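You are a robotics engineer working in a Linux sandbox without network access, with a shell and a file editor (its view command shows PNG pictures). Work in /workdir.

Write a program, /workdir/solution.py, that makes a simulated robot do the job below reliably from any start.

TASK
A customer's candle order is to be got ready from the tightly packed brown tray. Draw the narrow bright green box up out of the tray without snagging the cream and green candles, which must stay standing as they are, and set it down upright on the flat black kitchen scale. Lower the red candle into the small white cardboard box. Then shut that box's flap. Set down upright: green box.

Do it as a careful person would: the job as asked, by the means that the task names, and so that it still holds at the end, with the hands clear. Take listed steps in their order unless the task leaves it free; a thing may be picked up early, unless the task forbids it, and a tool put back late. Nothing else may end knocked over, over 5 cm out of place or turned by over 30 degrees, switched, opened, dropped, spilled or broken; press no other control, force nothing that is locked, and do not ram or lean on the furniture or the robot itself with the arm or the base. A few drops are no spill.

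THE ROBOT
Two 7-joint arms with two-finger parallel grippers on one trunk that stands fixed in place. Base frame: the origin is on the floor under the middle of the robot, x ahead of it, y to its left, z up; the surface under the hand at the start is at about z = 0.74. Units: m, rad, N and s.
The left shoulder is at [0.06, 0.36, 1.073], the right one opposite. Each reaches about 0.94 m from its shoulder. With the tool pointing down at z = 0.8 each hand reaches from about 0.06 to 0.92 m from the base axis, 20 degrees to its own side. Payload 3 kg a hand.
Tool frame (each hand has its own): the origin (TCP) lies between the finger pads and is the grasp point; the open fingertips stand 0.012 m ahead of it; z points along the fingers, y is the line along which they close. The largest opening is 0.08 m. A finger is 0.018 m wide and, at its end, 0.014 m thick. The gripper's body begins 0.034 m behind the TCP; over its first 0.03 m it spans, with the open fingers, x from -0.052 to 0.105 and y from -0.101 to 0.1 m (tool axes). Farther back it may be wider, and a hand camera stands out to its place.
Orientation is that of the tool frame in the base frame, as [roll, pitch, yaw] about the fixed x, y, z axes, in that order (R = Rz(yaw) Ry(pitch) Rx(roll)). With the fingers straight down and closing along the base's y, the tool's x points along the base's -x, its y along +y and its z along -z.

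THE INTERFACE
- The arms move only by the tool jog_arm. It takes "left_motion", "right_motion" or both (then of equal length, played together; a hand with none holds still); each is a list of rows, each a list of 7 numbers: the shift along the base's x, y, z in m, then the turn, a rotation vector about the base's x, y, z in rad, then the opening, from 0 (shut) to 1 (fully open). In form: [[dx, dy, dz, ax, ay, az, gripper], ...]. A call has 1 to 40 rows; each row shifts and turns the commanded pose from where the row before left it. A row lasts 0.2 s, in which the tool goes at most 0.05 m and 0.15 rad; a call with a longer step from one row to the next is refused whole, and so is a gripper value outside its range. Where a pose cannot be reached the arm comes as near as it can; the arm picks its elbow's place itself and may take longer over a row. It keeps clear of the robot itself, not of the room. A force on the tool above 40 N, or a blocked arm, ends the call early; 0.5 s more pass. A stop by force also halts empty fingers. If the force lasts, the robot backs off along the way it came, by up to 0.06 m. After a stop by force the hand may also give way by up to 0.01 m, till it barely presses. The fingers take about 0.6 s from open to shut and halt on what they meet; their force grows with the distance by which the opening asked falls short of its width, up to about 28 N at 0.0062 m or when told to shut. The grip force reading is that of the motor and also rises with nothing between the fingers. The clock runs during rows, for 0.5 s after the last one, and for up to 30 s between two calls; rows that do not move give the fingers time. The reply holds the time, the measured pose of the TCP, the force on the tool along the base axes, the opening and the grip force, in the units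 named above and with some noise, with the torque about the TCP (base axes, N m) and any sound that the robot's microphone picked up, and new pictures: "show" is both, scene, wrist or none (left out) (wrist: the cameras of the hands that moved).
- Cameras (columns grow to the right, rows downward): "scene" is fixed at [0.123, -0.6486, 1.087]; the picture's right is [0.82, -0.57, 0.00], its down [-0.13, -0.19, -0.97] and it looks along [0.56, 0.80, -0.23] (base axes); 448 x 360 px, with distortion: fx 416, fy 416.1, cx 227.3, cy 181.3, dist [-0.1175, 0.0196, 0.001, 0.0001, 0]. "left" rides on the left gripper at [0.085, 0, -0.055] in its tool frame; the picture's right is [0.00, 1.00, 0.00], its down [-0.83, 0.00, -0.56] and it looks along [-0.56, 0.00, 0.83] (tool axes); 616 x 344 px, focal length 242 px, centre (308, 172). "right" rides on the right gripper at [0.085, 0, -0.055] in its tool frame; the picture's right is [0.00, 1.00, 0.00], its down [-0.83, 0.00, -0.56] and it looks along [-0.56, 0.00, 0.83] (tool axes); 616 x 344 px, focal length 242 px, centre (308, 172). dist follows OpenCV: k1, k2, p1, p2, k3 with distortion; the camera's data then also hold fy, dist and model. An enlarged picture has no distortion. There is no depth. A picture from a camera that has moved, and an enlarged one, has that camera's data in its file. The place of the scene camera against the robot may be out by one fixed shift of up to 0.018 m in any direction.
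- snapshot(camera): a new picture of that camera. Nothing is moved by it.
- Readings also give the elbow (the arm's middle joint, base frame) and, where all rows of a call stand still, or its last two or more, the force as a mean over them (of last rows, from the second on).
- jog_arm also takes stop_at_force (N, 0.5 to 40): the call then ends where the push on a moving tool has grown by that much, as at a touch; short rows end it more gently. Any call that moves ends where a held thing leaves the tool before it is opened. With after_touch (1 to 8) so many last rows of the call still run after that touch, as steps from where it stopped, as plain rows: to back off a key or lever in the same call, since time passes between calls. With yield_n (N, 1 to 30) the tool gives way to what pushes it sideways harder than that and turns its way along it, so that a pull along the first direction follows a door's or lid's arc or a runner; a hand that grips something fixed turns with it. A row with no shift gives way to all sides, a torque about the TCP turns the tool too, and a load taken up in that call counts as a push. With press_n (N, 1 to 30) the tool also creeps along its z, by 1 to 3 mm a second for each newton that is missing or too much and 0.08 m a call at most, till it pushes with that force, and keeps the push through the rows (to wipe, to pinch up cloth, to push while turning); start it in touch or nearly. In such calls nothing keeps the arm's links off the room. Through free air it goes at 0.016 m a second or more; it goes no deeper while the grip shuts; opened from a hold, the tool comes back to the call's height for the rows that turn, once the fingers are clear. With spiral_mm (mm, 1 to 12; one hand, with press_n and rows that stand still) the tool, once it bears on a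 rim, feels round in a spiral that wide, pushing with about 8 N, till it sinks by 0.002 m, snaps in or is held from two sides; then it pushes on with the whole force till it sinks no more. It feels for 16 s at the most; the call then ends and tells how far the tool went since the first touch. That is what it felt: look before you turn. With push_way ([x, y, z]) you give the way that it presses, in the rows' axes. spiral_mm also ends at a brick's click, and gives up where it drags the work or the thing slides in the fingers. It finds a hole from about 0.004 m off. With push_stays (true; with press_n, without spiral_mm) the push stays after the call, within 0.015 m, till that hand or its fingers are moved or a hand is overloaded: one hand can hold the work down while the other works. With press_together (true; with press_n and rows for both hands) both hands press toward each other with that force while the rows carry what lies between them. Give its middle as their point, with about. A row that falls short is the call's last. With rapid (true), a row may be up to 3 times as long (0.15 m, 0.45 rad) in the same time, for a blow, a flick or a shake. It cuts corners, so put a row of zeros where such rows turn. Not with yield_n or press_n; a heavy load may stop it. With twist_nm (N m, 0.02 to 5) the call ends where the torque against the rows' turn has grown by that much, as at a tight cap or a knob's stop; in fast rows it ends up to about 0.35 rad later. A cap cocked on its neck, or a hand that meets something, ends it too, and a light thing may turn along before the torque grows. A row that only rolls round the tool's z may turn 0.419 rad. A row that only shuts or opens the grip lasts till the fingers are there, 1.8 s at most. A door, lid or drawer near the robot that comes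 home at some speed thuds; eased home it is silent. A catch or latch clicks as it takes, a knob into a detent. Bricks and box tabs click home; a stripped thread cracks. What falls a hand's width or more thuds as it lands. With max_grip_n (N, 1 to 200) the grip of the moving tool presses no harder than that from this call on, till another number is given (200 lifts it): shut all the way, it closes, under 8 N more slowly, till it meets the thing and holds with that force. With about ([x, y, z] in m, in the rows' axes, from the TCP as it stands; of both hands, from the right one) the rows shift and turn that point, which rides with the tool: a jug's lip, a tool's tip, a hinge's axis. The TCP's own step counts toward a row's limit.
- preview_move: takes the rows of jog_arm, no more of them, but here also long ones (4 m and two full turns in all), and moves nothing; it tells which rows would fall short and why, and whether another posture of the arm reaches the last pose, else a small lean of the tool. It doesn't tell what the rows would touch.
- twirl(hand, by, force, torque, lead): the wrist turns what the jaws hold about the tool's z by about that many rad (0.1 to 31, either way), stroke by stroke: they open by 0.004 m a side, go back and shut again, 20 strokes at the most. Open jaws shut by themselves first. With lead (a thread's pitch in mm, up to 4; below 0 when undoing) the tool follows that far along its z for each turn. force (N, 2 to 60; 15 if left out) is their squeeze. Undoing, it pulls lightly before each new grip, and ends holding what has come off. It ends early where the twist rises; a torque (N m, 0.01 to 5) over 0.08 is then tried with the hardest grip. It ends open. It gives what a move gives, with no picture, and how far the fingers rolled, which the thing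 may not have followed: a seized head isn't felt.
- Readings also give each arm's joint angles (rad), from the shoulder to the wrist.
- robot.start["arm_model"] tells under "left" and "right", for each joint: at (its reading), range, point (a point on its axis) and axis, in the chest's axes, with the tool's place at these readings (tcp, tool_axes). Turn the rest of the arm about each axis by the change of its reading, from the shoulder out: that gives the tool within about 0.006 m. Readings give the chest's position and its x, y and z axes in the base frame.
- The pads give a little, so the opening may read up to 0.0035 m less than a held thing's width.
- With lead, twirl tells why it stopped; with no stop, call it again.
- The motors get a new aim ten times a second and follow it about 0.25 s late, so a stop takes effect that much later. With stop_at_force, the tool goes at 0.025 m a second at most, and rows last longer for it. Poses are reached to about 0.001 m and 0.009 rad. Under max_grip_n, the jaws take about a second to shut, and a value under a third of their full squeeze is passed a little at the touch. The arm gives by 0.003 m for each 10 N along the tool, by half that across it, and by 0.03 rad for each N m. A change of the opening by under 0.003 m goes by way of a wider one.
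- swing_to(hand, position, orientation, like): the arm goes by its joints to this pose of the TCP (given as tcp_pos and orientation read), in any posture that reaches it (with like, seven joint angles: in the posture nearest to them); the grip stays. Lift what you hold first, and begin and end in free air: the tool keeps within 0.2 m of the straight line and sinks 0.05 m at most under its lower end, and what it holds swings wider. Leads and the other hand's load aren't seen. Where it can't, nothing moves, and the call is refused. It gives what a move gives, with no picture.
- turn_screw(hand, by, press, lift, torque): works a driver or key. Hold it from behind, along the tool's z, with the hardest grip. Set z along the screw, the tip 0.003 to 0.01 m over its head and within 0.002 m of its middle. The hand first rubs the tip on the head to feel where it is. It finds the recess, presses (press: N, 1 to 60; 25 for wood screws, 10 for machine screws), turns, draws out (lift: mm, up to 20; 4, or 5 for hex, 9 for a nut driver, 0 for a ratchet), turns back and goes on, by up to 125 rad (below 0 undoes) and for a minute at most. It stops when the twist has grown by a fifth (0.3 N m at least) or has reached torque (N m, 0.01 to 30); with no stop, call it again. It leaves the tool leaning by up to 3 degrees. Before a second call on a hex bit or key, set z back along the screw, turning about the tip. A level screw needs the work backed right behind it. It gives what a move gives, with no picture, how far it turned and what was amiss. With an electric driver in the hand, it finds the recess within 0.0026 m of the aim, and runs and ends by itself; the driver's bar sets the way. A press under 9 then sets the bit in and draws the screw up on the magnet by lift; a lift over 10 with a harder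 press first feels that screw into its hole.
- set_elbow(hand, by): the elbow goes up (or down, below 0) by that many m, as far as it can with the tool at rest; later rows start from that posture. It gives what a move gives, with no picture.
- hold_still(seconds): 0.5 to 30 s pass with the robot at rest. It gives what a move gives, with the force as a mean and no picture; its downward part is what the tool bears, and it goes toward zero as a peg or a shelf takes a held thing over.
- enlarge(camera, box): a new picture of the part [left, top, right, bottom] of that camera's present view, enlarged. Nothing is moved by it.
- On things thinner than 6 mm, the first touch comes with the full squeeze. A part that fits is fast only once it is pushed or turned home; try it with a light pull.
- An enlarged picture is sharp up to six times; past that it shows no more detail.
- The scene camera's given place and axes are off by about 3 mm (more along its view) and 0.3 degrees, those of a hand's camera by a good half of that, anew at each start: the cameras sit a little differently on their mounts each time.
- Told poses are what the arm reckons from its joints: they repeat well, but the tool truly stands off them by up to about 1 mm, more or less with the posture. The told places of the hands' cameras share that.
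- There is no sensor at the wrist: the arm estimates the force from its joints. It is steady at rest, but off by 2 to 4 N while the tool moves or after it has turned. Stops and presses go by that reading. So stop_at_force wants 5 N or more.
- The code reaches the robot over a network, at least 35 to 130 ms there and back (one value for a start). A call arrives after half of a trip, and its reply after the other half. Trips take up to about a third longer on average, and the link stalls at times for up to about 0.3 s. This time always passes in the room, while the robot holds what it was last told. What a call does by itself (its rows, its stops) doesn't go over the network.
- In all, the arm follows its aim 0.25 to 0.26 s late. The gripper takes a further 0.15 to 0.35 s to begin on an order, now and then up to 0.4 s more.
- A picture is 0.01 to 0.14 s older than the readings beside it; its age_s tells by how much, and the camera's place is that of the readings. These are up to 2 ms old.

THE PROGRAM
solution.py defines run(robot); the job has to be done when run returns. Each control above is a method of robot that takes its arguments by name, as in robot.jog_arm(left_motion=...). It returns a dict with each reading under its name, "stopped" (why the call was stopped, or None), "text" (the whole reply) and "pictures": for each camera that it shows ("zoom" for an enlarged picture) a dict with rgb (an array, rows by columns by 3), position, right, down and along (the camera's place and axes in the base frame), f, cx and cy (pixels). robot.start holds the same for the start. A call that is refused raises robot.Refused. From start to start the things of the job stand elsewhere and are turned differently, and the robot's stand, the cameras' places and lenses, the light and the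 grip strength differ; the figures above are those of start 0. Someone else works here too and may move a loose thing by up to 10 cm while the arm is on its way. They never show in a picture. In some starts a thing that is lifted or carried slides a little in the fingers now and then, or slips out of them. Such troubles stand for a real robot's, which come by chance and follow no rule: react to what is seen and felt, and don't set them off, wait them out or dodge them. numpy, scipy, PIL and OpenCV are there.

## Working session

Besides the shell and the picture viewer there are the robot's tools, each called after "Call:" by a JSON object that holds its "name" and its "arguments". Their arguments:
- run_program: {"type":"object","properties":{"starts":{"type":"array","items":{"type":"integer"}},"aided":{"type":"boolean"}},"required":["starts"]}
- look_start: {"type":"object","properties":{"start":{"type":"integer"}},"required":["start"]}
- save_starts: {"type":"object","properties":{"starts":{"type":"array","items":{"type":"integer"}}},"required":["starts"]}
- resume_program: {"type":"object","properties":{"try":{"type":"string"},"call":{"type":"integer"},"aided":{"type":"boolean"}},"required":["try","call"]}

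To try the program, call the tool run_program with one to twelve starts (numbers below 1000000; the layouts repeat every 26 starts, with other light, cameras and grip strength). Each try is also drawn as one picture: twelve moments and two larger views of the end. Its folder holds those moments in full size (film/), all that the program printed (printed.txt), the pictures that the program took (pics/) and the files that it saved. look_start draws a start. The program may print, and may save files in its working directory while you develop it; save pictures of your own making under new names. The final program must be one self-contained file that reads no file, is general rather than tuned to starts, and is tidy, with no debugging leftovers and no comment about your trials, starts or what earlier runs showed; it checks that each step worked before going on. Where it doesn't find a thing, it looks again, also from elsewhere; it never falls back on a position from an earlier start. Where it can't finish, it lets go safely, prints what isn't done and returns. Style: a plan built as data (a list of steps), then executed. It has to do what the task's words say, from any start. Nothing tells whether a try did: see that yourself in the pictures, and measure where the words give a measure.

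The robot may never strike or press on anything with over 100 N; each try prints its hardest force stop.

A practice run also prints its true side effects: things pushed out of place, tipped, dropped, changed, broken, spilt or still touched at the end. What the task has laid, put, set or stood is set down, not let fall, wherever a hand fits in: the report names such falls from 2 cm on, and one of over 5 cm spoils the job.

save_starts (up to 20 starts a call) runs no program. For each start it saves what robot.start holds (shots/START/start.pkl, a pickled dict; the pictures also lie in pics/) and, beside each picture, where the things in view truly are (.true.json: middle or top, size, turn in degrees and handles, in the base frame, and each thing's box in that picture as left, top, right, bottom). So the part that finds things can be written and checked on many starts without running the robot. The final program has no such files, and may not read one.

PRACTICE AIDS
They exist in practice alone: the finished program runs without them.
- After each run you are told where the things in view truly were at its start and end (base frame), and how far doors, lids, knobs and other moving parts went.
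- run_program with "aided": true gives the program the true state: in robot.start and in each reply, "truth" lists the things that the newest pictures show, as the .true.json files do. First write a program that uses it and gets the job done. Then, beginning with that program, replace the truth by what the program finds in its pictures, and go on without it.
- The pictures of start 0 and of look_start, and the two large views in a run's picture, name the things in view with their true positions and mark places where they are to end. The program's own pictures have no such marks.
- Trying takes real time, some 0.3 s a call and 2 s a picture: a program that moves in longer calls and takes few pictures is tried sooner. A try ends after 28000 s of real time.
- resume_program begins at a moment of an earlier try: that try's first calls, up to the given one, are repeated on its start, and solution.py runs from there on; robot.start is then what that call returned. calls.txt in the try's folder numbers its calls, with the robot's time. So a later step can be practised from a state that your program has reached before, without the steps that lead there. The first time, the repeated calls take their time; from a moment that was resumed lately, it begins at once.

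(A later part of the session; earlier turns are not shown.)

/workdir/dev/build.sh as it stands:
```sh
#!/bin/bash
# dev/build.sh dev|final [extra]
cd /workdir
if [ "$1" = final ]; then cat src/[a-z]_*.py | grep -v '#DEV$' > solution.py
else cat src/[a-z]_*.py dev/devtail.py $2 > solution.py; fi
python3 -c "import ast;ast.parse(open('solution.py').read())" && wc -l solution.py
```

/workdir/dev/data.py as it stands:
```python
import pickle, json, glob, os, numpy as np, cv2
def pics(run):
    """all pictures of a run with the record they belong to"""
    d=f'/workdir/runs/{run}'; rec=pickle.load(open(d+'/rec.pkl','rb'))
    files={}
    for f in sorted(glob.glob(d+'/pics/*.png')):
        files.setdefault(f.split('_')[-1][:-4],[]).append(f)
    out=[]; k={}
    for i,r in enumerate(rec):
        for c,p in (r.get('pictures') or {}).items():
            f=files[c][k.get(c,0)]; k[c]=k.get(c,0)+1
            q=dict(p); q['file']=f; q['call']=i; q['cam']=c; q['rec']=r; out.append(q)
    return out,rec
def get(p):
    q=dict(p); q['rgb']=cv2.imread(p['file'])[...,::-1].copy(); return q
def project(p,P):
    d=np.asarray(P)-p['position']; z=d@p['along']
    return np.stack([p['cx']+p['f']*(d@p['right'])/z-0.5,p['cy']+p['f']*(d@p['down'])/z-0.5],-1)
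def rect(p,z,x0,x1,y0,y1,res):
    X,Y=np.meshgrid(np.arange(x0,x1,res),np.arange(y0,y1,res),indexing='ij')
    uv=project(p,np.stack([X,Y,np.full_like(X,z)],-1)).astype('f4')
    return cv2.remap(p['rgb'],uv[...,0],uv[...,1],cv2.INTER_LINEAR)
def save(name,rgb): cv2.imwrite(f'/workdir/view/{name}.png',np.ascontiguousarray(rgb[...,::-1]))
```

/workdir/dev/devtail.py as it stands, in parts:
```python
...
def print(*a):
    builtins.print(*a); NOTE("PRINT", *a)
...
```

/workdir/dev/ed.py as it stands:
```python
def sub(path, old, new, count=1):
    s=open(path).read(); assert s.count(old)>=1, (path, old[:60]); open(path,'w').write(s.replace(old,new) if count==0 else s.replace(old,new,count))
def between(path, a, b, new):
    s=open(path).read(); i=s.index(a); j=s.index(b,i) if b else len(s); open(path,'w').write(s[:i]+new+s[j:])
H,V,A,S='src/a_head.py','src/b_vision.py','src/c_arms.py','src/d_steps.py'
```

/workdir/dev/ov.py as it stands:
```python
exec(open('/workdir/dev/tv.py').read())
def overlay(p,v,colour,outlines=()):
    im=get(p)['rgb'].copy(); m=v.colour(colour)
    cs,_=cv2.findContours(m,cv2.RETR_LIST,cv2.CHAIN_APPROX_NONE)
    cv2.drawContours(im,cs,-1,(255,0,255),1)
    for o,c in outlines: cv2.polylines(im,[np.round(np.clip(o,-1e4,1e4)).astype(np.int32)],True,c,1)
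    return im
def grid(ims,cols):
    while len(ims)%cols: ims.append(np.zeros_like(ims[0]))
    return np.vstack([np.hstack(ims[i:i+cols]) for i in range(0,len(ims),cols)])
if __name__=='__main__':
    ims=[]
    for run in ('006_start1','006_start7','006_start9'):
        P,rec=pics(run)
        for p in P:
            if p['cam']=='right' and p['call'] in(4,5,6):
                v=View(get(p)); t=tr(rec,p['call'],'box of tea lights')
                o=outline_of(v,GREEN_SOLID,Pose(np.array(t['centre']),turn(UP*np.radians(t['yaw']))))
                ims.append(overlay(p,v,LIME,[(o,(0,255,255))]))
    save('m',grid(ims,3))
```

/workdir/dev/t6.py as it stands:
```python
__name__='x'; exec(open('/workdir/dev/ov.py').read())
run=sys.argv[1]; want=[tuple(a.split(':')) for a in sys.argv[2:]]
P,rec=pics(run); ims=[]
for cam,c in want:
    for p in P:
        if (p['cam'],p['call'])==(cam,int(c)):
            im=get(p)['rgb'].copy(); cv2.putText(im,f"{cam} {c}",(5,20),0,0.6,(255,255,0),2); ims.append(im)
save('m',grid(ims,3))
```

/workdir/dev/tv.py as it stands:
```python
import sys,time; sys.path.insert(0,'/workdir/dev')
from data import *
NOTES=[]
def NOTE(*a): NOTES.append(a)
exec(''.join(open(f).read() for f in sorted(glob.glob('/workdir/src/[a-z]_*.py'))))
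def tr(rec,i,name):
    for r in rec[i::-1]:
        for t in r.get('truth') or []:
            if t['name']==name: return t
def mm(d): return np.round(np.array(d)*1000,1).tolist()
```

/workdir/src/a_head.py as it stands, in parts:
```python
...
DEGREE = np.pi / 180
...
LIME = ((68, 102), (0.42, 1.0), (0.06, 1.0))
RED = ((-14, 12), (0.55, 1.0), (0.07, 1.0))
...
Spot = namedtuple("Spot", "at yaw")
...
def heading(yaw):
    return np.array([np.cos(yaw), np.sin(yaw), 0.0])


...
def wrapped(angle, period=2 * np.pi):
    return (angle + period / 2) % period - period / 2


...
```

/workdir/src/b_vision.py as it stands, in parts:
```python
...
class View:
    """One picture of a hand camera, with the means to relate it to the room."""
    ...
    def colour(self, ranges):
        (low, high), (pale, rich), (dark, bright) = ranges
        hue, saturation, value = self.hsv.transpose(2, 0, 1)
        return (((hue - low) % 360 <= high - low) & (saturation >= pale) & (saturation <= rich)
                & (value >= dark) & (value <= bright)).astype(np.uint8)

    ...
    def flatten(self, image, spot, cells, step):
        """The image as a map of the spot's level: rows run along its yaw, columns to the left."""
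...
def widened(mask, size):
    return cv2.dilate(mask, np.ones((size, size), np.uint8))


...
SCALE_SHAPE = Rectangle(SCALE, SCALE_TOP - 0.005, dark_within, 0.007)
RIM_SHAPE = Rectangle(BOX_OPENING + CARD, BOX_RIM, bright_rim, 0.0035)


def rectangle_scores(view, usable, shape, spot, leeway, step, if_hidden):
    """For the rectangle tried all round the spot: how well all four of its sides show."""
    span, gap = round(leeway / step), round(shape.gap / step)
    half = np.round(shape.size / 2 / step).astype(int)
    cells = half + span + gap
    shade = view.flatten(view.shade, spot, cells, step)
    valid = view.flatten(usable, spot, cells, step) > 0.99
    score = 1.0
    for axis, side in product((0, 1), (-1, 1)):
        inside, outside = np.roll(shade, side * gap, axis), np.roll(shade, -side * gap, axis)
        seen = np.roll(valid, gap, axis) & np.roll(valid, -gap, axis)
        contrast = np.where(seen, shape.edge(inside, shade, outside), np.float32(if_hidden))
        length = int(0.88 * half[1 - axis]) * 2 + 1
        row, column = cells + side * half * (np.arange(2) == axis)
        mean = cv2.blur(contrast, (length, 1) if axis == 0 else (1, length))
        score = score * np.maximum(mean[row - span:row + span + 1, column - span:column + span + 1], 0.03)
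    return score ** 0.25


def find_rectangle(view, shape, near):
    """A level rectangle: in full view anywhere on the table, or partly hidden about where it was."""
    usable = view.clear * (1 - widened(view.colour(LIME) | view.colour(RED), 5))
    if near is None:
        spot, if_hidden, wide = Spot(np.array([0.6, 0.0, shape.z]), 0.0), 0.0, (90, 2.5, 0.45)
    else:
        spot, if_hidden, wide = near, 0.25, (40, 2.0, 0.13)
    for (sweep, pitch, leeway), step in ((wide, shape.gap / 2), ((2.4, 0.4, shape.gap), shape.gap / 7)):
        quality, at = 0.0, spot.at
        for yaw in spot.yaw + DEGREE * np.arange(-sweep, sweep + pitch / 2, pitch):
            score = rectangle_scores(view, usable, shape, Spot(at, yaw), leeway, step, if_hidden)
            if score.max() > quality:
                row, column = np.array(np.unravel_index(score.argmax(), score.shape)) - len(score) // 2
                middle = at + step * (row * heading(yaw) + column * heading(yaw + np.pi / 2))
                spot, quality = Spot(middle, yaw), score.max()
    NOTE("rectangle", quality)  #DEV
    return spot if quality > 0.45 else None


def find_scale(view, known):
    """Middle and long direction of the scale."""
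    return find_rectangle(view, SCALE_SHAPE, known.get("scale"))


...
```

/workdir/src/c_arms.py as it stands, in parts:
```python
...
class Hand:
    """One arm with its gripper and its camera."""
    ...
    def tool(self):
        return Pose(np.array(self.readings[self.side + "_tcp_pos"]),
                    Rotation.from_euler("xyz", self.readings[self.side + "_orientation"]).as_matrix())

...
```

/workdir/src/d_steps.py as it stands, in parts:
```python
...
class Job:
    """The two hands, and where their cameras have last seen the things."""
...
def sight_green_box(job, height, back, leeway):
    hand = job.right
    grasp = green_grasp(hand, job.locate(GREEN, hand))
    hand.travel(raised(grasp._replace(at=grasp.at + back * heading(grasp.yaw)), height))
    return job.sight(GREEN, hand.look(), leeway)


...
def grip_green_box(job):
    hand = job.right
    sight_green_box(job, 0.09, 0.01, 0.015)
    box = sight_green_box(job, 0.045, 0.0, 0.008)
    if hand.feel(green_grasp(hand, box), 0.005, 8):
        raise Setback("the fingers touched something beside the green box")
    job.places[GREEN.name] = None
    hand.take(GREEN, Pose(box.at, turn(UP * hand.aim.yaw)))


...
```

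```bash
cd /workdir && python3 dev/t6.py 012_start35 left:38 left:54 left:57 left:64 left:66 left:68; for s in 35 37 38 39 40 41 43; do grep -E "sight green" runs/012_start$s/log.txt | cut -c20- | tr -d '\n'; echo " $s"; done
```

```text
 (0.7610 -0.1403 0.827 | -90.0) (0.7609 -0.1408 0.827 | -90.0) (0.7613 -0.1408 0.827 | -90.0) 35
 (0.8108 -0.0415 0.827 | -90.2) (0.8114 -0.0432 0.827 | -90.1) (0.8084 -0.0501 0.827 | -89.8) 37
 (0.7085 -0.0407 0.827 | -89.9) (0.7095 -0.0391 0.827 | -90.7) (0.7103 -0.0390 0.827 | -90.0) 38
 (0.7118 -0.0421 0.827 | 89.6) (0.7118 -0.0416 0.827 | -90.7) (0.7114 -0.0414 0.827 | 89.2) 39
 (0.7617 -0.0416 0.827 | -90.1) (0.7626 -0.0410 0.827 | -90.2) (0.7624 -0.0410 0.827 | -90.6) 40
 (0.7587 -0.0860 0.827 | -89.9) (0.7587 -0.0866 0.827 | -90.1) (0.7592 -0.0868 0.827 | 90.0) (0.7588 -0.0869 0.827 | -89.4) (0.7591 -0.0871 0.827 | -89.5) (0.7589 -0.0874 0.827 | -89.6) 41
 (0.7596 -0.1402 0.827 | 89.8) (0.7597 -0.1395 0.827 | -90.7) (0.7587 -0.1397 0.827 | 90.2) 43
```

View /workdir/view/m.png

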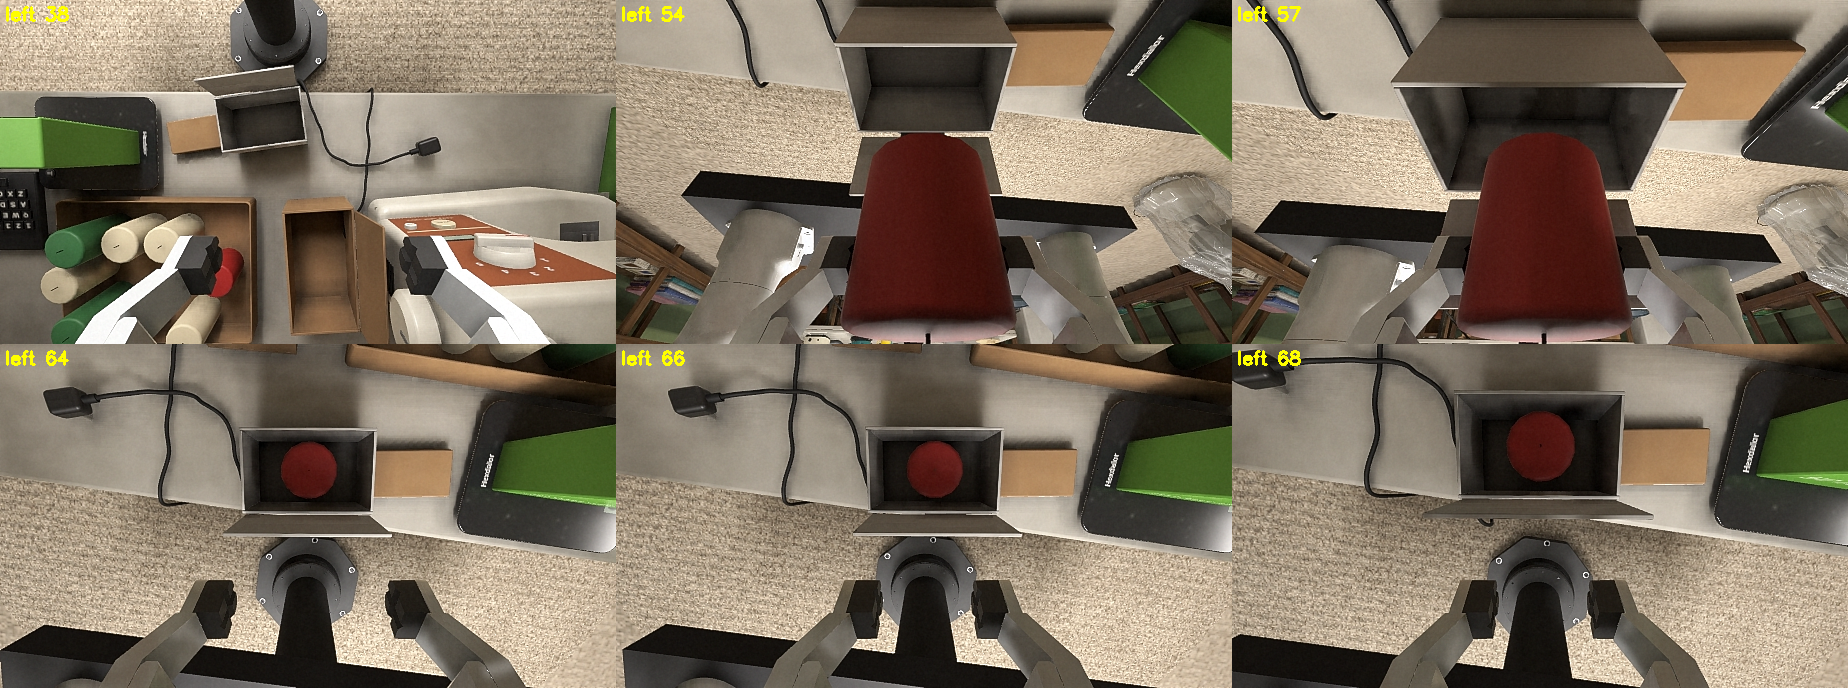

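```bash
cd /workdir && cat > dev/t13.py <<'EOF'
exec(open('/workdir/dev/tv.py').read())
P,rec=pics('012_start35')
p=[p for p in P if p['cam']=='left' and p['call']==64][0]; v=View(get(p))
near=Spot(np.array([0.4945,0.0630,0.825]),7.9*DEGREE)
usable = v.clear * (1 - widened(v.colour(LIME) | v.colour(RED), 5))
for step in (0.00175,0.0005):
  for yaw in (5.9,7.9,9.9):
    s=rectangle_scores(v,usable,RIM_SHAPE,Spot(near.at,yaw*DEGREE),0.014,step,0.25)
    r,c=np.unravel_index(s.argmax(),s.shape)
    print(step,yaw,(np.array([r,c])-len(s)//2)*step*1000,np.round(s[r,::1 if step>0.001 else 3],2))
im=v.flatten(get(p)['rgb'],Spot(near.at,near.yaw),(140,200),0.0005).astype('u1')
save('m',cv2.resize(im,None,fx=2,fy=2))
EOF
python3 dev/t13.py
```

```text
0.00175 5.9 [ 0.  10.5] [0.33 0.34 0.35 0.36 0.31 0.25 0.27 0.32 0.42 0.33 0.31 0.25 0.29 0.41
 0.44 0.41 0.35]
0.00175 7.9 [0.   8.75] [0.35 0.39 0.41 0.41 0.35 0.29 0.3  0.36 0.39 0.37 0.34 0.29 0.44 0.49
 0.47 0.43 0.37]
0.00175 9.9 [0. 7.] [0.33 0.37 0.38 0.37 0.34 0.31 0.29 0.32 0.23 0.34 0.3  0.3  0.42 0.42
 0.38 0.38 0.3 ]
0.0005 5.9 [0. 0.] [0.28 0.28 0.29 0.31 0.28 0.24 0.23 0.21 0.27 0.41 0.28 0.28 0.24 0.21
 0.22 0.33 0.37 0.38 0.34]
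0.0005 7.9 [0. 0.] [0.36 0.37 0.4  0.41 0.39 0.3  0.35 0.26 0.35 0.46 0.37 0.37 0.29 0.29
 0.37 0.47 0.48 0.46 0.41]
0.0005 9.9 [-0.5  0. ] [0.32 0.35 0.35 0.35 0.34 0.31 0.24 0.24 0.29 0.47 0.31 0.3  0.23 0.26
 0.39 0.39 0.37 0.33 0.32]
```

View /workdir/view/m.png

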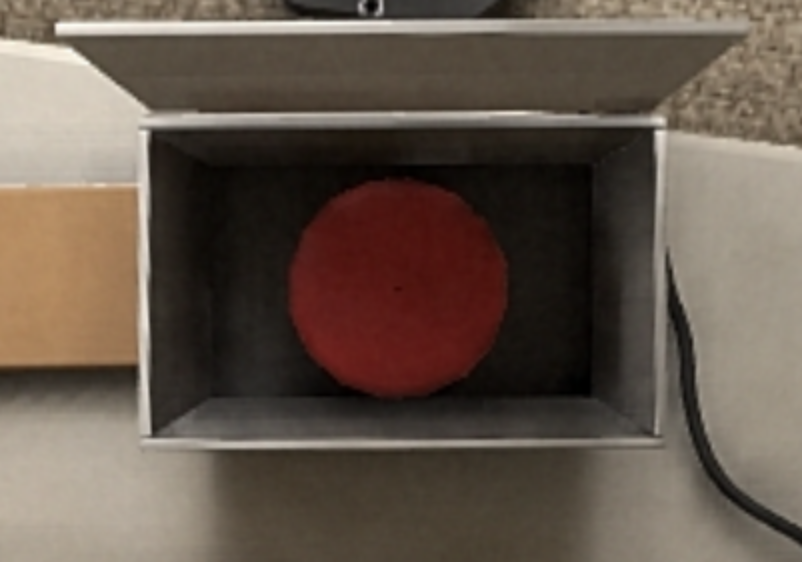

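```bash
cd /workdir && cat > dev/t14.py <<'EOF'
exec(open('/workdir/dev/tv.py').read())
import re,collections
from multiprocessing import Pool
N={'scale':('kitchen scale',find_scale),'green box':('box of tea lights',find_green_box),'red candle':('red pillar candle',find_red_candle),'white box':('small white box',find_white_box)}
want=sys.argv[1].split(',')
def one(d):
    out=[]
    P,rec=pics(os.path.basename(d)); call=0; known={}
    for l in open(d+'/log.txt'):
        w=l.split()
        if w[0].isdigit(): call=int(w[0])
        elif w[0]=='STEP': step=' '.join(w[1:]); k=0
        elif w[0] in('sight','locate','check'):
            m=re.match(r'\s*(\w+) (.*?) (\((.*)\)|None)',l); name=m[2] if w[0]!='check' else 'green box'; k+=1
            if w[0]=='locate': known[name]=None
            if name in want:
                p=[p for p in P if p['call']==call][0]; NOTES.clear(); t0=time.process_time()
                s=N[name][1](View(get(p)),known); dt=time.process_time()-t0
                q=[n[1] for n in NOTES if n[0] in('solid','rectangle')][-1]
                t=tr(rec,call,N[name][0]) or tr(rec,len(rec)-1,N[name][0])
                if t is None: e=[0,0];ey=0
                elif s: e=(s.at[:2]-t['centre'][:2])*1000; ey=0 if s.yaw is None else wrapped(s.yaw/DEGREE-t['yaw'],90)
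                else: e=[np.nan]*2; ey=np.nan
                out.append(((step[:22],k,name),(q,*e,ey,dt,d.split('/')[-1]+':%d'%call)))
            if m[4]:
                v=m[4].split(); known[name]=Spot(np.array(v[:3],float),None if v[4]=='-' else float(v[4])*DEGREE)
    return out
ds=[d for pre in sys.argv[2:] for d in sorted(glob.glob(f'/workdir/runs/{pre}_*'))]
cv2.setNumThreads(1)
T=collections.defaultdict(list)
with Pool(4) as pool:
    for o in pool.map(one,ds):
        for k,v in o: T[k].append(v)
for key,v in T.items():
    a=np.array([x[:5] for x in v])
    print('%-22s %d %-10s n%d q %.2f..%.2f (worst %s) ex %.0f..%.0f ey %.0f..%.0f yaw %.1f..%.1f t %.1f'%(*key,len(a),a[:,0].min(),a[:,0].max(),v[a[:,0].argmin()][5],*[f(a[:,i]) for i in(1,2,3) for f in(np.nanmin,np.nanmax)],a[:,4].max()), 'MISS' if np.isnan(a).any() else '')
EOF
python3 - <<'EOF'
exec(open('dev/ed.py').read())
between(V,'def rectangle_scores','def find_scale','''def rectangle_scores(view, usable, shape, spot, leeway, step, if_hidden):
    """For the rectangle tried all round the spot: how well all four of its sides show."""
    span, gap = round(leeway / step), round(shape.gap / step)
    halves = np.round(np.outer(APPARENT_SIZES, shape.size) / 2 / step).astype(int)
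    cells = halves.max(axis=0) + span + gap
    shade = view.flatten(view.shade, spot, cells, step)
    valid = view.flatten(usable, spot, cells, step) > 0.99
    scores = np.ones((len(halves), 2 * span + 1, 2 * span + 1))
    for axis, side in product((0, 1), (-1, 1)):
        inside, outside = np.roll(shade, side * gap, axis), np.roll(shade, -side * gap, axis)
        seen = np.roll(valid, gap, axis) & np.roll(valid, -gap, axis)
        contrast = np.where(seen, shape.edge(inside, shade, outside), np.float32(if_hidden))
        length = int(0.44 * shape.size[1 - axis] / step) * 2 + 1
        mean = np.maximum(cv2.blur(contrast, (length, 1) if axis == 0 else (1, length)), 0.03)
        for score, half in zip(scores, halves):
            row, column = cells + side * half * (np.arange(2) == axis)
            score *= mean[row - span:row + span + 1, column - span:column + span + 1]
    return scores.max(axis=0) ** 0.25


def find_rectangle(view, shape, near):
    """A level rectangle: in full view anywhere on the table, or partly hidden about where it was."""
    usable = view.clear * (1 - widened(view.colour(LIME) | view.colour(RED), 5))
    if near is None:
        spot, if_hidden, wide = Spot(np.array([0.6, 0.0, shape.z]), 0.0), 0.0, (90, 2.5, 0.45)
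    else:
        spot, if_hidden, wide = near, 0.25, (40, 2.0, 0.13)
    for (sweep, pitch, leeway), step in ((wide, shape.gap / 2), ((2.4, 0.4, shape.gap), shape.gap / 7)):
        quality, at = 0.0, spot.at
        for yaw in spot.yaw + DEGREE * np.arange(-sweep, sweep + pitch / 2, pitch):
            score = rectangle_scores(view, usable, shape, Spot(at, yaw), leeway, step, if_hidden)
            if score.max() > quality:
                row, column = np.array(np.unravel_index(score.argmax(), score.shape)) - len(score) // 2
                middle = at + step * (row * heading(yaw) + column * heading(yaw + np.pi / 2))
                spot, quality = Spot(middle, yaw), score.max()
    NOTE("rectangle", quality)  #DEV
    return spot if quality > 0.45 else None


''')
sub(V,'''bright_rim, 0.0035)
''','''bright_rim, 0.0035)
# A camera that sits a little off on its mount sees things slightly larger or smaller.
APPARENT_SIZES = np.linspace(0.96, 1.04, 7)
''')
sub(S,'''    sight_green_box(job, 0.09, 0.01, 0.015)
    box = sight_green_box(job, 0.045, 0.0, 0.008)
''','''    box = sight_green_box(job, 0.09, 0.01, 0.015)
    sight_green_box(job, 0.045, 0.0, 0.02)
''')
EOF
nproc; python3 dev/t14.py "scale,white box" 008 009 012
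```

```text
2
find the scale         1 scale      n8 q 0.74..0.79 (worst 009_start35:5) ex 1..6 ey -1..2 yaw -1.7..1.3 t 0.7 
set the green box upri 1 scale      n15 q 0.75..0.78 (worst 012_start39:22) ex -2..6 ey -5..2 yaw -2.4..-1.6 t 0.2 
set the green box upri 2 scale      n15 q 0.68..0.72 (worst 012_start39:24) ex 4..10 ey -5..3 yaw -2.0..-0.4 t 0.2 
find the white box ope 1 white box  n16 q 0.72..0.84 (worst 012_start39:34) ex -4..3 ey -1..1 yaw -0.5..0.3 t 2.9 
find the white box ope 2 white box  n15 q 0.76..0.81 (worst 012_start39:36) ex -3..2 ey -2..2 yaw -0.5..0.3 t 0.3 
lower the red candle i 1 white box  n14 q 0.59..0.71 (worst 008_start31:56) ex -3..4 ey -3..2 yaw -0.5..1.1 t 0.3 
lower the red candle i 2 white box  n14 q 0.53..0.59 (worst 012_start41:76) ex -4..3 ey -1..3 yaw -0.1..0.7 t 0.3 
see that the red candl 1 white box  n14 q 0.78..0.85 (worst 012_start39:81) ex -3..3 ey -2..2 yaw -0.5..0.3 t 0.3 
reach behind the flap  1 white box  n14 q 0.78..0.83 (worst 008_start34:67) ex -3..3 ey -2..2 yaw -0.5..0.3 t 0.3 
reach behind the flap  2 white box  n14 q 0.72..0.77 (worst 012_start39:85) ex -3..3 ey -2..3 yaw -0.1..0.3 t 0.3 
find the scale and the 1 scale      n8 q 0.74..0.79 (worst 012_start35:5) ex 4..9 ey -2..4 yaw -2.5..0.8 t 0.7 
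```

```bash
cd /workdir && cat > dev/upset.py <<'EOF'

# ---- practice upsets
_run2 = run
def run(robot):
    rng = np.random.default_rng(int(abs(robot.start["left_tcp_pos"][0]) * 1e4) + SEED)
    when = {"green box": rng.choice([0, 1]), "scale": rng.choice([0, 1]), "red candle": rng.choice([0, 1]), "white box": rng.choice([0, 1, 2, 4, 5])} if FAKE else {}
    count = {}
    def faked(fn):
        def wrapper(job, thing, *a):
            fresh = fn.__name__ == "sight" or job.places.get(thing.name) is None
            r = fn(job, thing, *a)
            if fresh:
                n = count[thing.name] = count.get(thing.name, -1) + 1
                if when.get(thing.name) == n:
                    d = heading(rng.uniform(0, 6.28)) * rng.uniform(0.04, 0.1)
                    r = job.places[thing.name] = Spot(r.at + d, None if r.yaw is None else r.yaw + rng.uniform(-0.35, 0.35))
                    print("FAKE", thing.name, n, np.round(d, 3))
            return r
        return wrapper
    Job.locate, Job.sight = faked(Job.locate), faked(Job.sight)
    jog = Hand.jog; state = {"drop": DROP}
    def dropping(hand, steps, **o):
        if state["drop"] and hand.side == "left" and hand.load and hand.tool.at[2] > 0.89 and len(steps) > 12:
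            state["drop"] = False
            k = int(rng.uniform(*DROP) * len(steps)); print("DROP at row", k, "of", len(steps))
            rows = [[*map(float, s), 0.0 if i < k else 0.85] for i, s in enumerate(steps[:k + 4])]
            hand.readings = hand.robot.jog_arm(left_motion=rows)
            return jog(hand, np.zeros((6, 6)))
        return jog(hand, steps, **o)
    Hand.jog = dropping
    _run2(robot)
EOF
(echo "SEED, FAKE, DROP = 0, True, (0.0, 0.6)"; cat dev/upset.py) > /tmp/up.py; dev/build.sh dev /tmp/up.py
```

```text
1063 solution.py
```

Call:
{"name": "run_program", "arguments": {"starts": [44,45,46,47], "aided": true}}

```text
start 44: the program ran to its end; ended at 293 s after 168 calls; force stops 0; side effects: gift box tipped; gift box was pushed out of place; pillar candle was dropped, not set down; picture: runs/013_start44/film.png
truly, at the start (base frame, m): box of tea lights middle [0.71, -0.09, 0.826], turned -90.0 degrees; kitchen scale middle [0.48, -0.2, 0.749], turned 0.0 degrees; red pillar candle middle [0.71, 0.035, 0.779], turned -90.0 degrees; small white box inside top [0.445, 0.115, 0.743], turned -82.0 degrees; small white box front flap middle [0.4, 0.109, 0.864], turned to 92.0 degrees (shut 0.0, open 150.0); cream pillar candle middle [0.621, 0.04, 0.789], turned 33.0 degrees; cream pillar candle middle [0.793, -0.022, 0.789], turned -167.0 degrees; sewing machine winder spindle middle [0.64, 0.354, 1.046], turned to -0.0 degrees (shut 0.0, open 360.0); sewing machine bobbin winder middle [0.64, 0.362, 1.043], slid to 0.0 (shut 0.0, open 0.012); sewing machine stitch dial middle [0.587, 0.373, 0.98], turned to 0.0 degrees (shut 0.0, open 144.0); sewing machine hand wheel middle [0.665, 0.291, 0.98], turned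 to -0.0 degrees (shut 0.0, open 360.0); sewing machine reverse button middle [0.597, 0.331, 0.875], slid to -0.0 (shut 0.0, open 0.003); green pillar candle middle [0.642, -0.174, 0.799], turned -90.0 degrees; sewing machine start and stop button middle [0.594, 0.376, 0.875], slid to -0.0 (shut 0.0, open 0.003); small brown carton left flap middle [0.677, 0.275, 0.885], turned to 100.1 degrees (shut 0.0, open 150.0); cream pillar candle middle [0.642, -0.107, 0.789], turned -90.0 degrees
truly, at the end (base frame, m): box of tea lights middle [0.488, -0.204, 0.84], turned -92.0 degrees; kitchen scale middle [0.48, -0.2, 0.749], turned 0.0 degrees; small white box inside top [0.464, 0.109, 0.782], turned -89.0 degrees; small white box front flap middle [0.365, 0.108, 0.708], turned to 158.1 degrees (shut 0.0, open 150.0); cream pillar candle middle [0.621, 0.04, 0.789], turned 33.0 degrees; cream pillar candle middle [0.793, -0.022, 0.789], turned -167.0 degrees; sewing machine hand wheel middle [0.665, 0.291, 0.98], turned to -0.0 degrees (shut 0.0, open 360.0); sewing machine winder spindle middle [0.64, 0.354, 1.046], turned to -0.0 degrees (shut 0.0, open 360.0); sewing machine bobbin winder middle [0.64, 0.362, 1.043], slid to 0.0 (shut 0.0, open 0.012); sewing machine stitch dial middle [0.587, 0.373, 0.98], turned to 0.0 degrees (shut 0.0, open 144.0); small white box middle [0.424, 0.108, 0.782], turned -89.0 degrees; small brown carton left flap middle [0.678, 0.274, 0.885], turned to 100.1 degrees (shut 0.0, open 150.0); kitchen scale tare button middle [0.535, -0.286, 0.759], slid to -0.0 (shut 0.0, open 0.002); keyboard Z key middle [0.573, -0.342, 0.759], slid to -0.0 (shut 0.0, open 0.003); keyboard X key middle [0.573, -0.361, 0.759], slid to -0.0 (shut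 0.0, open 0.003); keyboard C key middle [0.574, -0.38, 0.759], slid to -0.0 (shut 0.0, open 0.003)
truly, parts that move: small white box front flap turns from 0 (shut) to 150 (open) degrees: 92 at the start, 92 to 158.1 on the way, 158.1 at the end; sewing machine winder spindle turns from 0 (shut) to 360 (open) degrees: -0 at the start, -0 to -0 on the way, -0 at the end; sewing machine bobbin winder slides from 0 (shut) to 12 (open) mm: 0 at the start, 0 to 0 on the way, 0 at the end; sewing machine stitch dial turns from 0 (shut) to 144 (open) degrees: 0 at the start, 0 to 0 on the way, 0 at the end; sewing machine hand wheel turns from 0 (shut) to 360 (open) degrees: -0 at the start, -0 to -0 on the way, -0 at the end; sewing machine reverse button slides from 0 (shut) to 3 (open) mm: -0 at the start, -0 to -0 on the way, -0 at the end; sewing machine start and stop button slides from 0 (shut) to 3 (open) mm: -0 at the start, -0 to -0 on the way, -0 at the end; small brown carton left flap turns from 0 (shut) to 150 (open) degrees: 100.1 at the start, 100.1 to 100.1 on the way, 100.1 at the end
FAKE green box 1 [ 0.027 -0.091  0.   ]
grip the green box: the green box has been moved
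FAKE scale 1 [0.01  0.085 0.   ]
set the green box upright on the scale: the scale has been moved
FAKE red candle 0 [-0.035 -0.023  0.   ]
DROP at row 0 of 21
lower the red candle into the white box: the red candle has slipped out of the fingers
see that the red candle is in the white box: the red candle is not in the white box
lift the red candle: the red candle has slipped out of the fingers
FAKE white box 5 [-0.096  0.008  0.   ]
see that the red candle is in the white box: the white box is no longer where it was
find the white box open: the white box is nowhere to be seen
find the white box open: the white box is nowhere to be seen
find the white box open: the white box is nowhere to be seen
find the white box open: the white box is nowhere to be seen
find the white box open: the white box is nowhere to be seen
not done: find the white box open; grip the red candle; lift the red candle; lower the red candle into the white box; see that the red candle is in the white box; reach behind the flap; shut the flap; see that the flap is shut; take the hands clear

start 45: the program ran to its end; ended at 225 s after 132 calls; force stops 0; side effects: none; picture: runs/013_start45/film.png
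truly, at the start (base frame, m): box of tea lights middle [0.71, -0.09, 0.826], turned -90.0 degrees; kitchen scale middle [0.48, -0.2, 0.749], turned 0.0 degrees; red pillar candle middle [0.71, 0.035, 0.779], turned -90.0 degrees; small white box front flap middle [0.4, 0.109, 0.864], turned to 92.0 degrees (shut 0.0, open 150.0); cream pillar candle middle [0.615, -0.029, 0.789], turned -85.0 degrees; cream pillar candle middle [0.778, -0.04, 0.789], turned -90.0 degrees; sewing machine winder spindle middle [0.64, 0.354, 1.046], turned to -0.0 degrees (shut 0.0, open 360.0); sewing machine bobbin winder middle [0.64, 0.362, 1.043], slid to 0.0 (shut 0.0, open 0.012); sewing machine stitch dial middle [0.587, 0.373, 0.98], turned to 0.0 degrees (shut 0.0, open 144.0); sewing machine hand wheel middle [0.665, 0.291, 0.98], turned to -0.0 degrees (shut 0.0, open 360.0); sewing machine start and stop button middle [0.594, 0.376, 0.875], slid to -0.0 (shut 0.0, open 0.003); sewing machine reverse button middle [0.597, 0.331, 0.875], slid to -0.0 (shut 0.0, open 0.003); small brown carton left flap middle [0.677, 0.275, 0.885], turned to 100.1 degrees (shut 0.0, open 150.0); sewing machine middle [0.644, 0.496, 0.908], turned -86.0 degrees; sewing machine power switch middle [0.622, 0.295, 0.825], slid to 0.0 (shut 0.0, open 0.014); green pillar candle middle [0.642, -0.174, 0.799], turned -90.0 degrees
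truly, at the end (base frame, m): box of tea lights middle [0.488, -0.198, 0.84], turned -90.0 degrees; kitchen scale middle [0.48, -0.2, 0.749], turned 0.0 degrees; red pillar candle middle [0.446, 0.116, 0.778], turned 49.0 degrees; small white box front flap middle [0.437, 0.114, 0.832], turned to -0.0 degrees (shut 0.0, open 150.0); cream pillar candle middle [0.615, -0.029, 0.789], turned -85.0 degrees; cream pillar candle middle [0.778, -0.04, 0.789], turned -90.0 degrees; sewing machine stitch dial middle [0.587, 0.373, 0.98], turned to 0.0 degrees (shut 0.0, open 144.0); sewing machine bobbin winder middle [0.64, 0.362, 1.043], slid to 0.0 (shut 0.0, open 0.012); sewing machine hand wheel middle [0.665, 0.291, 0.98], turned to -0.0 degrees (shut 0.0, open 360.0); sewing machine start and stop button middle [0.594, 0.376, 0.875], slid to -0.0 (shut 0.0, open 0.003); small brown carton left flap middle [0.678, 0.274, 0.885], turned to 100.1 degrees (shut 0.0, open 150.0); sewing machine middle [0.644, 0.496, 0.908], turned -86.0 degrees; sewing machine plug middle [0.483, 0.403, 0.761], turned 20.0 degrees; kitchen scale tare button middle [0.535, -0.286, 0.759], slid to -0.0 (shut 0.0, open 0.002); keyboard Z key middle [0.573, -0.342, 0.759], slid to -0.0 (shut 0.0, open 0.003); keyboard X key middle [0.573, -0.361, 0.759], slid to -0.0 (shut 0.0, open 0.003)
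truly, parts that move: small white box front flap turns from 0 (shut) to 150 (open) degrees: 92 at the start, -0 to 92 on the way, -0 at the end; sewing machine winder spindle turns from 0 (shut) to 360 (open) degrees: -0 at the start, -0 to -0 on the way, -0 at the end; sewing machine bobbin winder slides from 0 (shut) to 12 (open) mm: 0 at the start, 0 to 0 on the way, 0 at the end; sewing machine stitch dial turns from 0 (shut) to 144 (open) degrees: 0 at the start, 0 to 0 on the way, 0 at the end; sewing machine hand wheel turns from 0 (shut) to 360 (open) degrees: -0 at the start, -0 to -0 on the way, -0 at the end; sewing machine start and stop button slides from 0 (shut) to 3 (open) mm: -0 at the start, -0 to -0 on the way, -0 at the end; sewing machine reverse button slides from 0 (shut) to 3 (open) mm: -0 at the start, -0 to -0 on the way, -0 at the end; small brown carton left flap turns from 0 (shut) to 150 (open) degrees: 100.1 at the start, 100.1 to 100.1 on the way, 100.1 at the end
FAKE green box 0 [0.017 0.049 0.   ]
FAKE scale 1 [-0.04  -0.013  0.   ]
set the green box upright on the scale: the scale has been moved
FAKE red candle 1 [ 0.02  -0.045  0.   ]
grip the red candle: the red candle has been moved
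DROP at row 3 of 27
lower the red candle into the white box: the red candle has slipped out of the fingers
see that the red candle is in the white box: the red candle is not in the white box
grip the red candle: the hand touched something beside the red candle
grip the red candle: the hand touched something beside the red candle
FAKE white box 4 [-0.018  0.087  0.   ]
lower the red candle into the white box: the white box has been moved
done: the green box stands on the scale, the red candle is in the white box, its flap is shut

start 46: the program ran to its end; ended at 224 s after 127 calls; force stops 0; side effects: none; picture: runs/013_start46/film.png
truly, at the start (base frame, m): box of tea lights middle [0.76, -0.09, 0.826], turned -90.0 degrees; kitchen scale middle [0.53, -0.2, 0.749], turned 0.0 degrees; red pillar candle middle [0.76, 0.035, 0.779], turned -90.0 degrees; small white box front flap middle [0.45, 0.109, 0.864], turned to 92.0 degrees (shut 0.0, open 150.0); cream pillar candle middle [0.683, -0.01, 0.789], turned -174.0 degrees; cream pillar candle middle [0.828, -0.04, 0.789], turned -90.0 degrees; sewing machine winder spindle middle [0.69, 0.354, 1.046], turned to -0.0 degrees (shut 0.0, open 360.0); sewing machine bobbin winder middle [0.69, 0.362, 1.043], slid to 0.0 (shut 0.0, open 0.012); sewing machine hand wheel middle [0.715, 0.291, 0.98], turned to -0.0 degrees (shut 0.0, open 360.0); sewing machine stitch dial middle [0.637, 0.373, 0.98], turned to 0.0 degrees (shut 0.0, open 144.0); sewing machine reverse button middle [0.647, 0.331, 0.875], slid to -0.0 (shut 0.0, open 0.003); small brown carton left flap middle [0.727, 0.275, 0.885], turned to 100.1 degrees (shut 0.0, open 150.0); sewing machine start and stop button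 middle [0.644, 0.376, 0.875], slid to -0.0 (shut 0.0, open 0.003); sewing machine power switch middle [0.672, 0.295, 0.825], slid to 0.0 (shut 0.0, open 0.014); sewing machine middle [0.694, 0.496, 0.908], turned -86.0 degrees; small brown carton middle [0.732, 0.211, 0.79], turned -86.0 degrees
truly, at the end (base frame, m): box of tea lights middle [0.536, -0.183, 0.84], turned -90.0 degrees; kitchen scale middle [0.53, -0.2, 0.749], turned 0.0 degrees; red pillar candle middle [0.726, 0.043, 0.779], turned -105.0 degrees; small white box front flap middle [0.493, 0.114, 0.832], turned to -0.0 degrees (shut 0.0, open 150.0); cream pillar candle middle [0.683, -0.01, 0.789], turned -174.0 degrees; cream pillar candle middle [0.828, -0.04, 0.789], turned -90.0 degrees; sewing machine hand wheel middle [0.715, 0.291, 0.98], turned to -0.0 degrees (shut 0.0, open 360.0); small brown carton left flap middle [0.728, 0.274, 0.885], turned to 100.1 degrees (shut 0.0, open 150.0); cream pillar candle middle [0.692, -0.107, 0.789], turned -90.0 degrees; cream pillar candle middle [0.828, -0.107, 0.789], turned -90.0 degrees; small brown carton middle [0.732, 0.21, 0.79], turned -86.0 degrees; candle box middle [0.76, -0.08, 0.765], turned -90.0 degrees; green pillar candle middle [0.692, -0.174, 0.799], turned -90.0 degrees; green pillar candle middle [0.828, -0.174, 0.799], turned -90.0 degrees; sewing machine power switch middle [0.672, 0.295, 0.825], slid to 0.0 (shut 0.0, open 0.014); sewing machine winder spindle middle [0.69, 0.354, 1.046], turned to -0.0 degrees (shut 0.0, open 360.0)
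truly, parts that move: small white box front flap turns from 0 (shut) to 150 (open) degrees: 92 at the start, -0 to 92 on the way, -0 at the end; sewing machine winder spindle turns from 0 (shut) to 360 (open) degrees: -0 at the start, -0 to -0 on the way, -0 at the end; sewing machine bobbin winder slides from 0 (shut) to 12 (open) mm: 0 at the start, 0 to 0 on the way, 0 at the end; sewing machine hand wheel turns from 0 (shut) to 360 (open) degrees: -0 at the start, -0 to -0 on the way, -0 at the end; sewing machine stitch dial turns from 0 (shut) to 144 (open) degrees: 0 at the start, 0 to 0 on the way, 0 at the end; sewing machine reverse button slides from 0 (shut) to 3 (open) mm: -0 at the start, -0 to -0 on the way, -0 at the end; small brown carton left flap turns from 0 (shut) to 150 (open) degrees: 100.1 at the start, 100.1 to 100.1 on the way, 100.1 at the end; sewing machine start and stop button slides from 0 (shut) to 3 (open) mm: -0 at the start, -0 to -0 on the way, -0 at the end
FAKE scale 0 [0.063 0.075 0.   ]
FAKE green box 1 [0.043 0.054 0.   ]
grip the green box: the green box has been moved
FAKE red candle 1 [-0.027  0.058  0.   ]
grip the red candle: the red candle has been moved
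DROP at row 1 of 25
lower the red candle into the white box: the red candle has slipped out of the fingers
see that the red candle is in the white box: the red candle is not in the white box
grip the red candle: the hand touched something beside the red candle
FAKE white box 4 [-0.064 -0.009  0.   ]
lower the red candle into the white box: the white box is no longer where it was
lower the red candle into the white box: the white box is nowhere to be seen
lower the red candle into the white box: the left hand falls short of its aim
lower the red candle into the white box: the left hand falls short of its aim
not done: lower the red candle into the white box; see that the red candle is in the white box; reach behind the flap; shut the flap; see that the flap is shut; take the hands clear

start 47: the program ran to its end; ended at 249 s after 143 calls; force stops 0; side effects: none; picture: runs/013_start47/film.png
truly, at the start (base frame, m): box of tea lights middle [0.71, -0.14, 0.826], turned -90.0 degrees; kitchen scale middle [0.48, -0.25, 0.749], turned 0.0 degrees; red pillar candle middle [0.71, -0.015, 0.779], turned -90.0 degrees; small white box inside top [0.445, 0.065, 0.743], turned -82.0 degrees; small white box front flap middle [0.4, 0.059, 0.864], turned to 92.0 degrees (shut 0.0, open 150.0); cream pillar candle middle [0.625, -0.053, 0.789], turned 52.0 degrees; cream pillar candle middle [0.801, -0.066, 0.789], turned -83.0 degrees; sewing machine stitch dial middle [0.587, 0.323, 0.98], turned to 0.0 degrees (shut 0.0, open 144.0); sewing machine winder spindle middle [0.64, 0.304, 1.046], turned to -0.0 degrees (shut 0.0, open 360.0); sewing machine bobbin winder middle [0.64, 0.312, 1.043], slid to 0.0 (shut 0.0, open 0.012); sewing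 machine hand wheel middle [0.665, 0.241, 0.98], turned to -0.0 degrees (shut 0.0, open 360.0); sewing machine reverse button middle [0.597, 0.281, 0.875], slid to -0.0 (shut 0.0, open 0.003); green pillar candle middle [0.642, -0.224, 0.799], turned -90.0 degrees; cream pillar candle middle [0.71, -0.257, 0.789], turned -90.0 degrees; sewing machine start and stop button middle [0.594, 0.326, 0.875], slid to -0.0 (shut 0.0, open 0.003); small brown carton left flap middle [0.677, 0.225, 0.885], turned to 100.1 degrees (shut 0.0, open 150.0)
truly, at the end (base frame, m): box of tea lights middle [0.491, -0.25, 0.84], turned -90.0 degrees; kitchen scale middle [0.48, -0.25, 0.749], turned 0.0 degrees; red pillar candle middle [0.677, -0.002, 0.779], turned -111.0 degrees; small white box front flap middle [0.432, 0.063, 0.853], turned to 38.9 degrees (shut 0.0, open 150.0); cream pillar candle middle [0.625, -0.054, 0.789], turned 52.0 degrees; cream pillar candle middle [0.801, -0.067, 0.789], turned -84.0 degrees; sewing machine hand wheel middle [0.665, 0.241, 0.98], turned to -0.0 degrees (shut 0.0, open 360.0); small brown carton left flap middle [0.678, 0.225, 0.885], turned to 100.1 degrees (shut 0.0, open 150.0); cream pillar candle middle [0.642, -0.158, 0.789], turned -90.0 degrees; small brown carton middle [0.682, 0.16, 0.79], turned -86.0 degrees; cream pillar candle middle [0.778, -0.158, 0.789], turned -90.0 degrees; candle box middle [0.71, -0.131, 0.765], turned -90.0 degrees; green pillar candle middle [0.642, -0.225, 0.799], turned -90.0 degrees; sewing machine power switch middle [0.622, 0.245, 0.825], slid to 0.0 (shut 0.0, open 0.014); sewing machine winder spindle middle [0.64, 0.304, 1.046], turned to -0.0 degrees (shut 0.0, open 360.0); green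 pillar candle middle [0.778, -0.225, 0.799], turned -90.0 degrees
truly, parts that move: small white box front flap turns from 0 (shut) to 150 (open) degrees: 92 at the start, 38.9 to 92 on the way, 38.9 at the end; sewing machine stitch dial turns from 0 (shut) to 144 (open) degrees: 0 at the start, 0 to 0 on the way, 0 at the end; sewing machine winder spindle turns from 0 (shut) to 360 (open) degrees: -0 at the start, -0 to -0 on the way, -0 at the end; sewing machine bobbin winder slides from 0 (shut) to 12 (open) mm: 0 at the start, 0 to 0 on the way, 0 at the end; sewing machine hand wheel turns from 0 (shut) to 360 (open) degrees: -0 at the start, -0 to -0 on the way, -0 at the end; sewing machine reverse button slides from 0 (shut) to 3 (open) mm: -0 at the start, -0 to -0 on the way, -0 at the end; sewing machine start and stop button slides from 0 (shut) to 3 (open) mm: -0 at the start, -0 to -0 on the way, -0 at the end; small brown carton left flap turns from 0 (shut) to 150 (open) degrees: 100.1 at the start, 100.1 to 100.1 on the way, 100.1 at the end
FAKE scale 0 [0.017 0.094 0.   ]
FAKE green box 1 [-0.024 -0.088  0.   ]
grip the green box: the green box has been moved
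set the green box upright on the scale: the scale has been moved
FAKE red candle 1 [-0.018 -0.089  0.   ]
grip the red candle: the red candle has been moved
DROP at row 1 of 25
lower the red candle into the white box: the red candle has slipped out of the fingers
see that the red candle is in the white box: the red candle is not in the white box
grip the red candle: the hand touched something beside the red candle
FAKE white box 4 [-0.064  0.005  0.   ]
lower the red candle into the white box: the white box is no longer where it was
lower the red candle into the white box: the white box is no longer where it was
lower the red candle into the white box: the white box is no longer where it was
lower the red candle into the white box: the white box is no longer where it was
not done: lower the red candle into the white box; see that the red candle is in the white box; reach behind the flap; shut the flap; see that the flap is shut; take the hands clear
```

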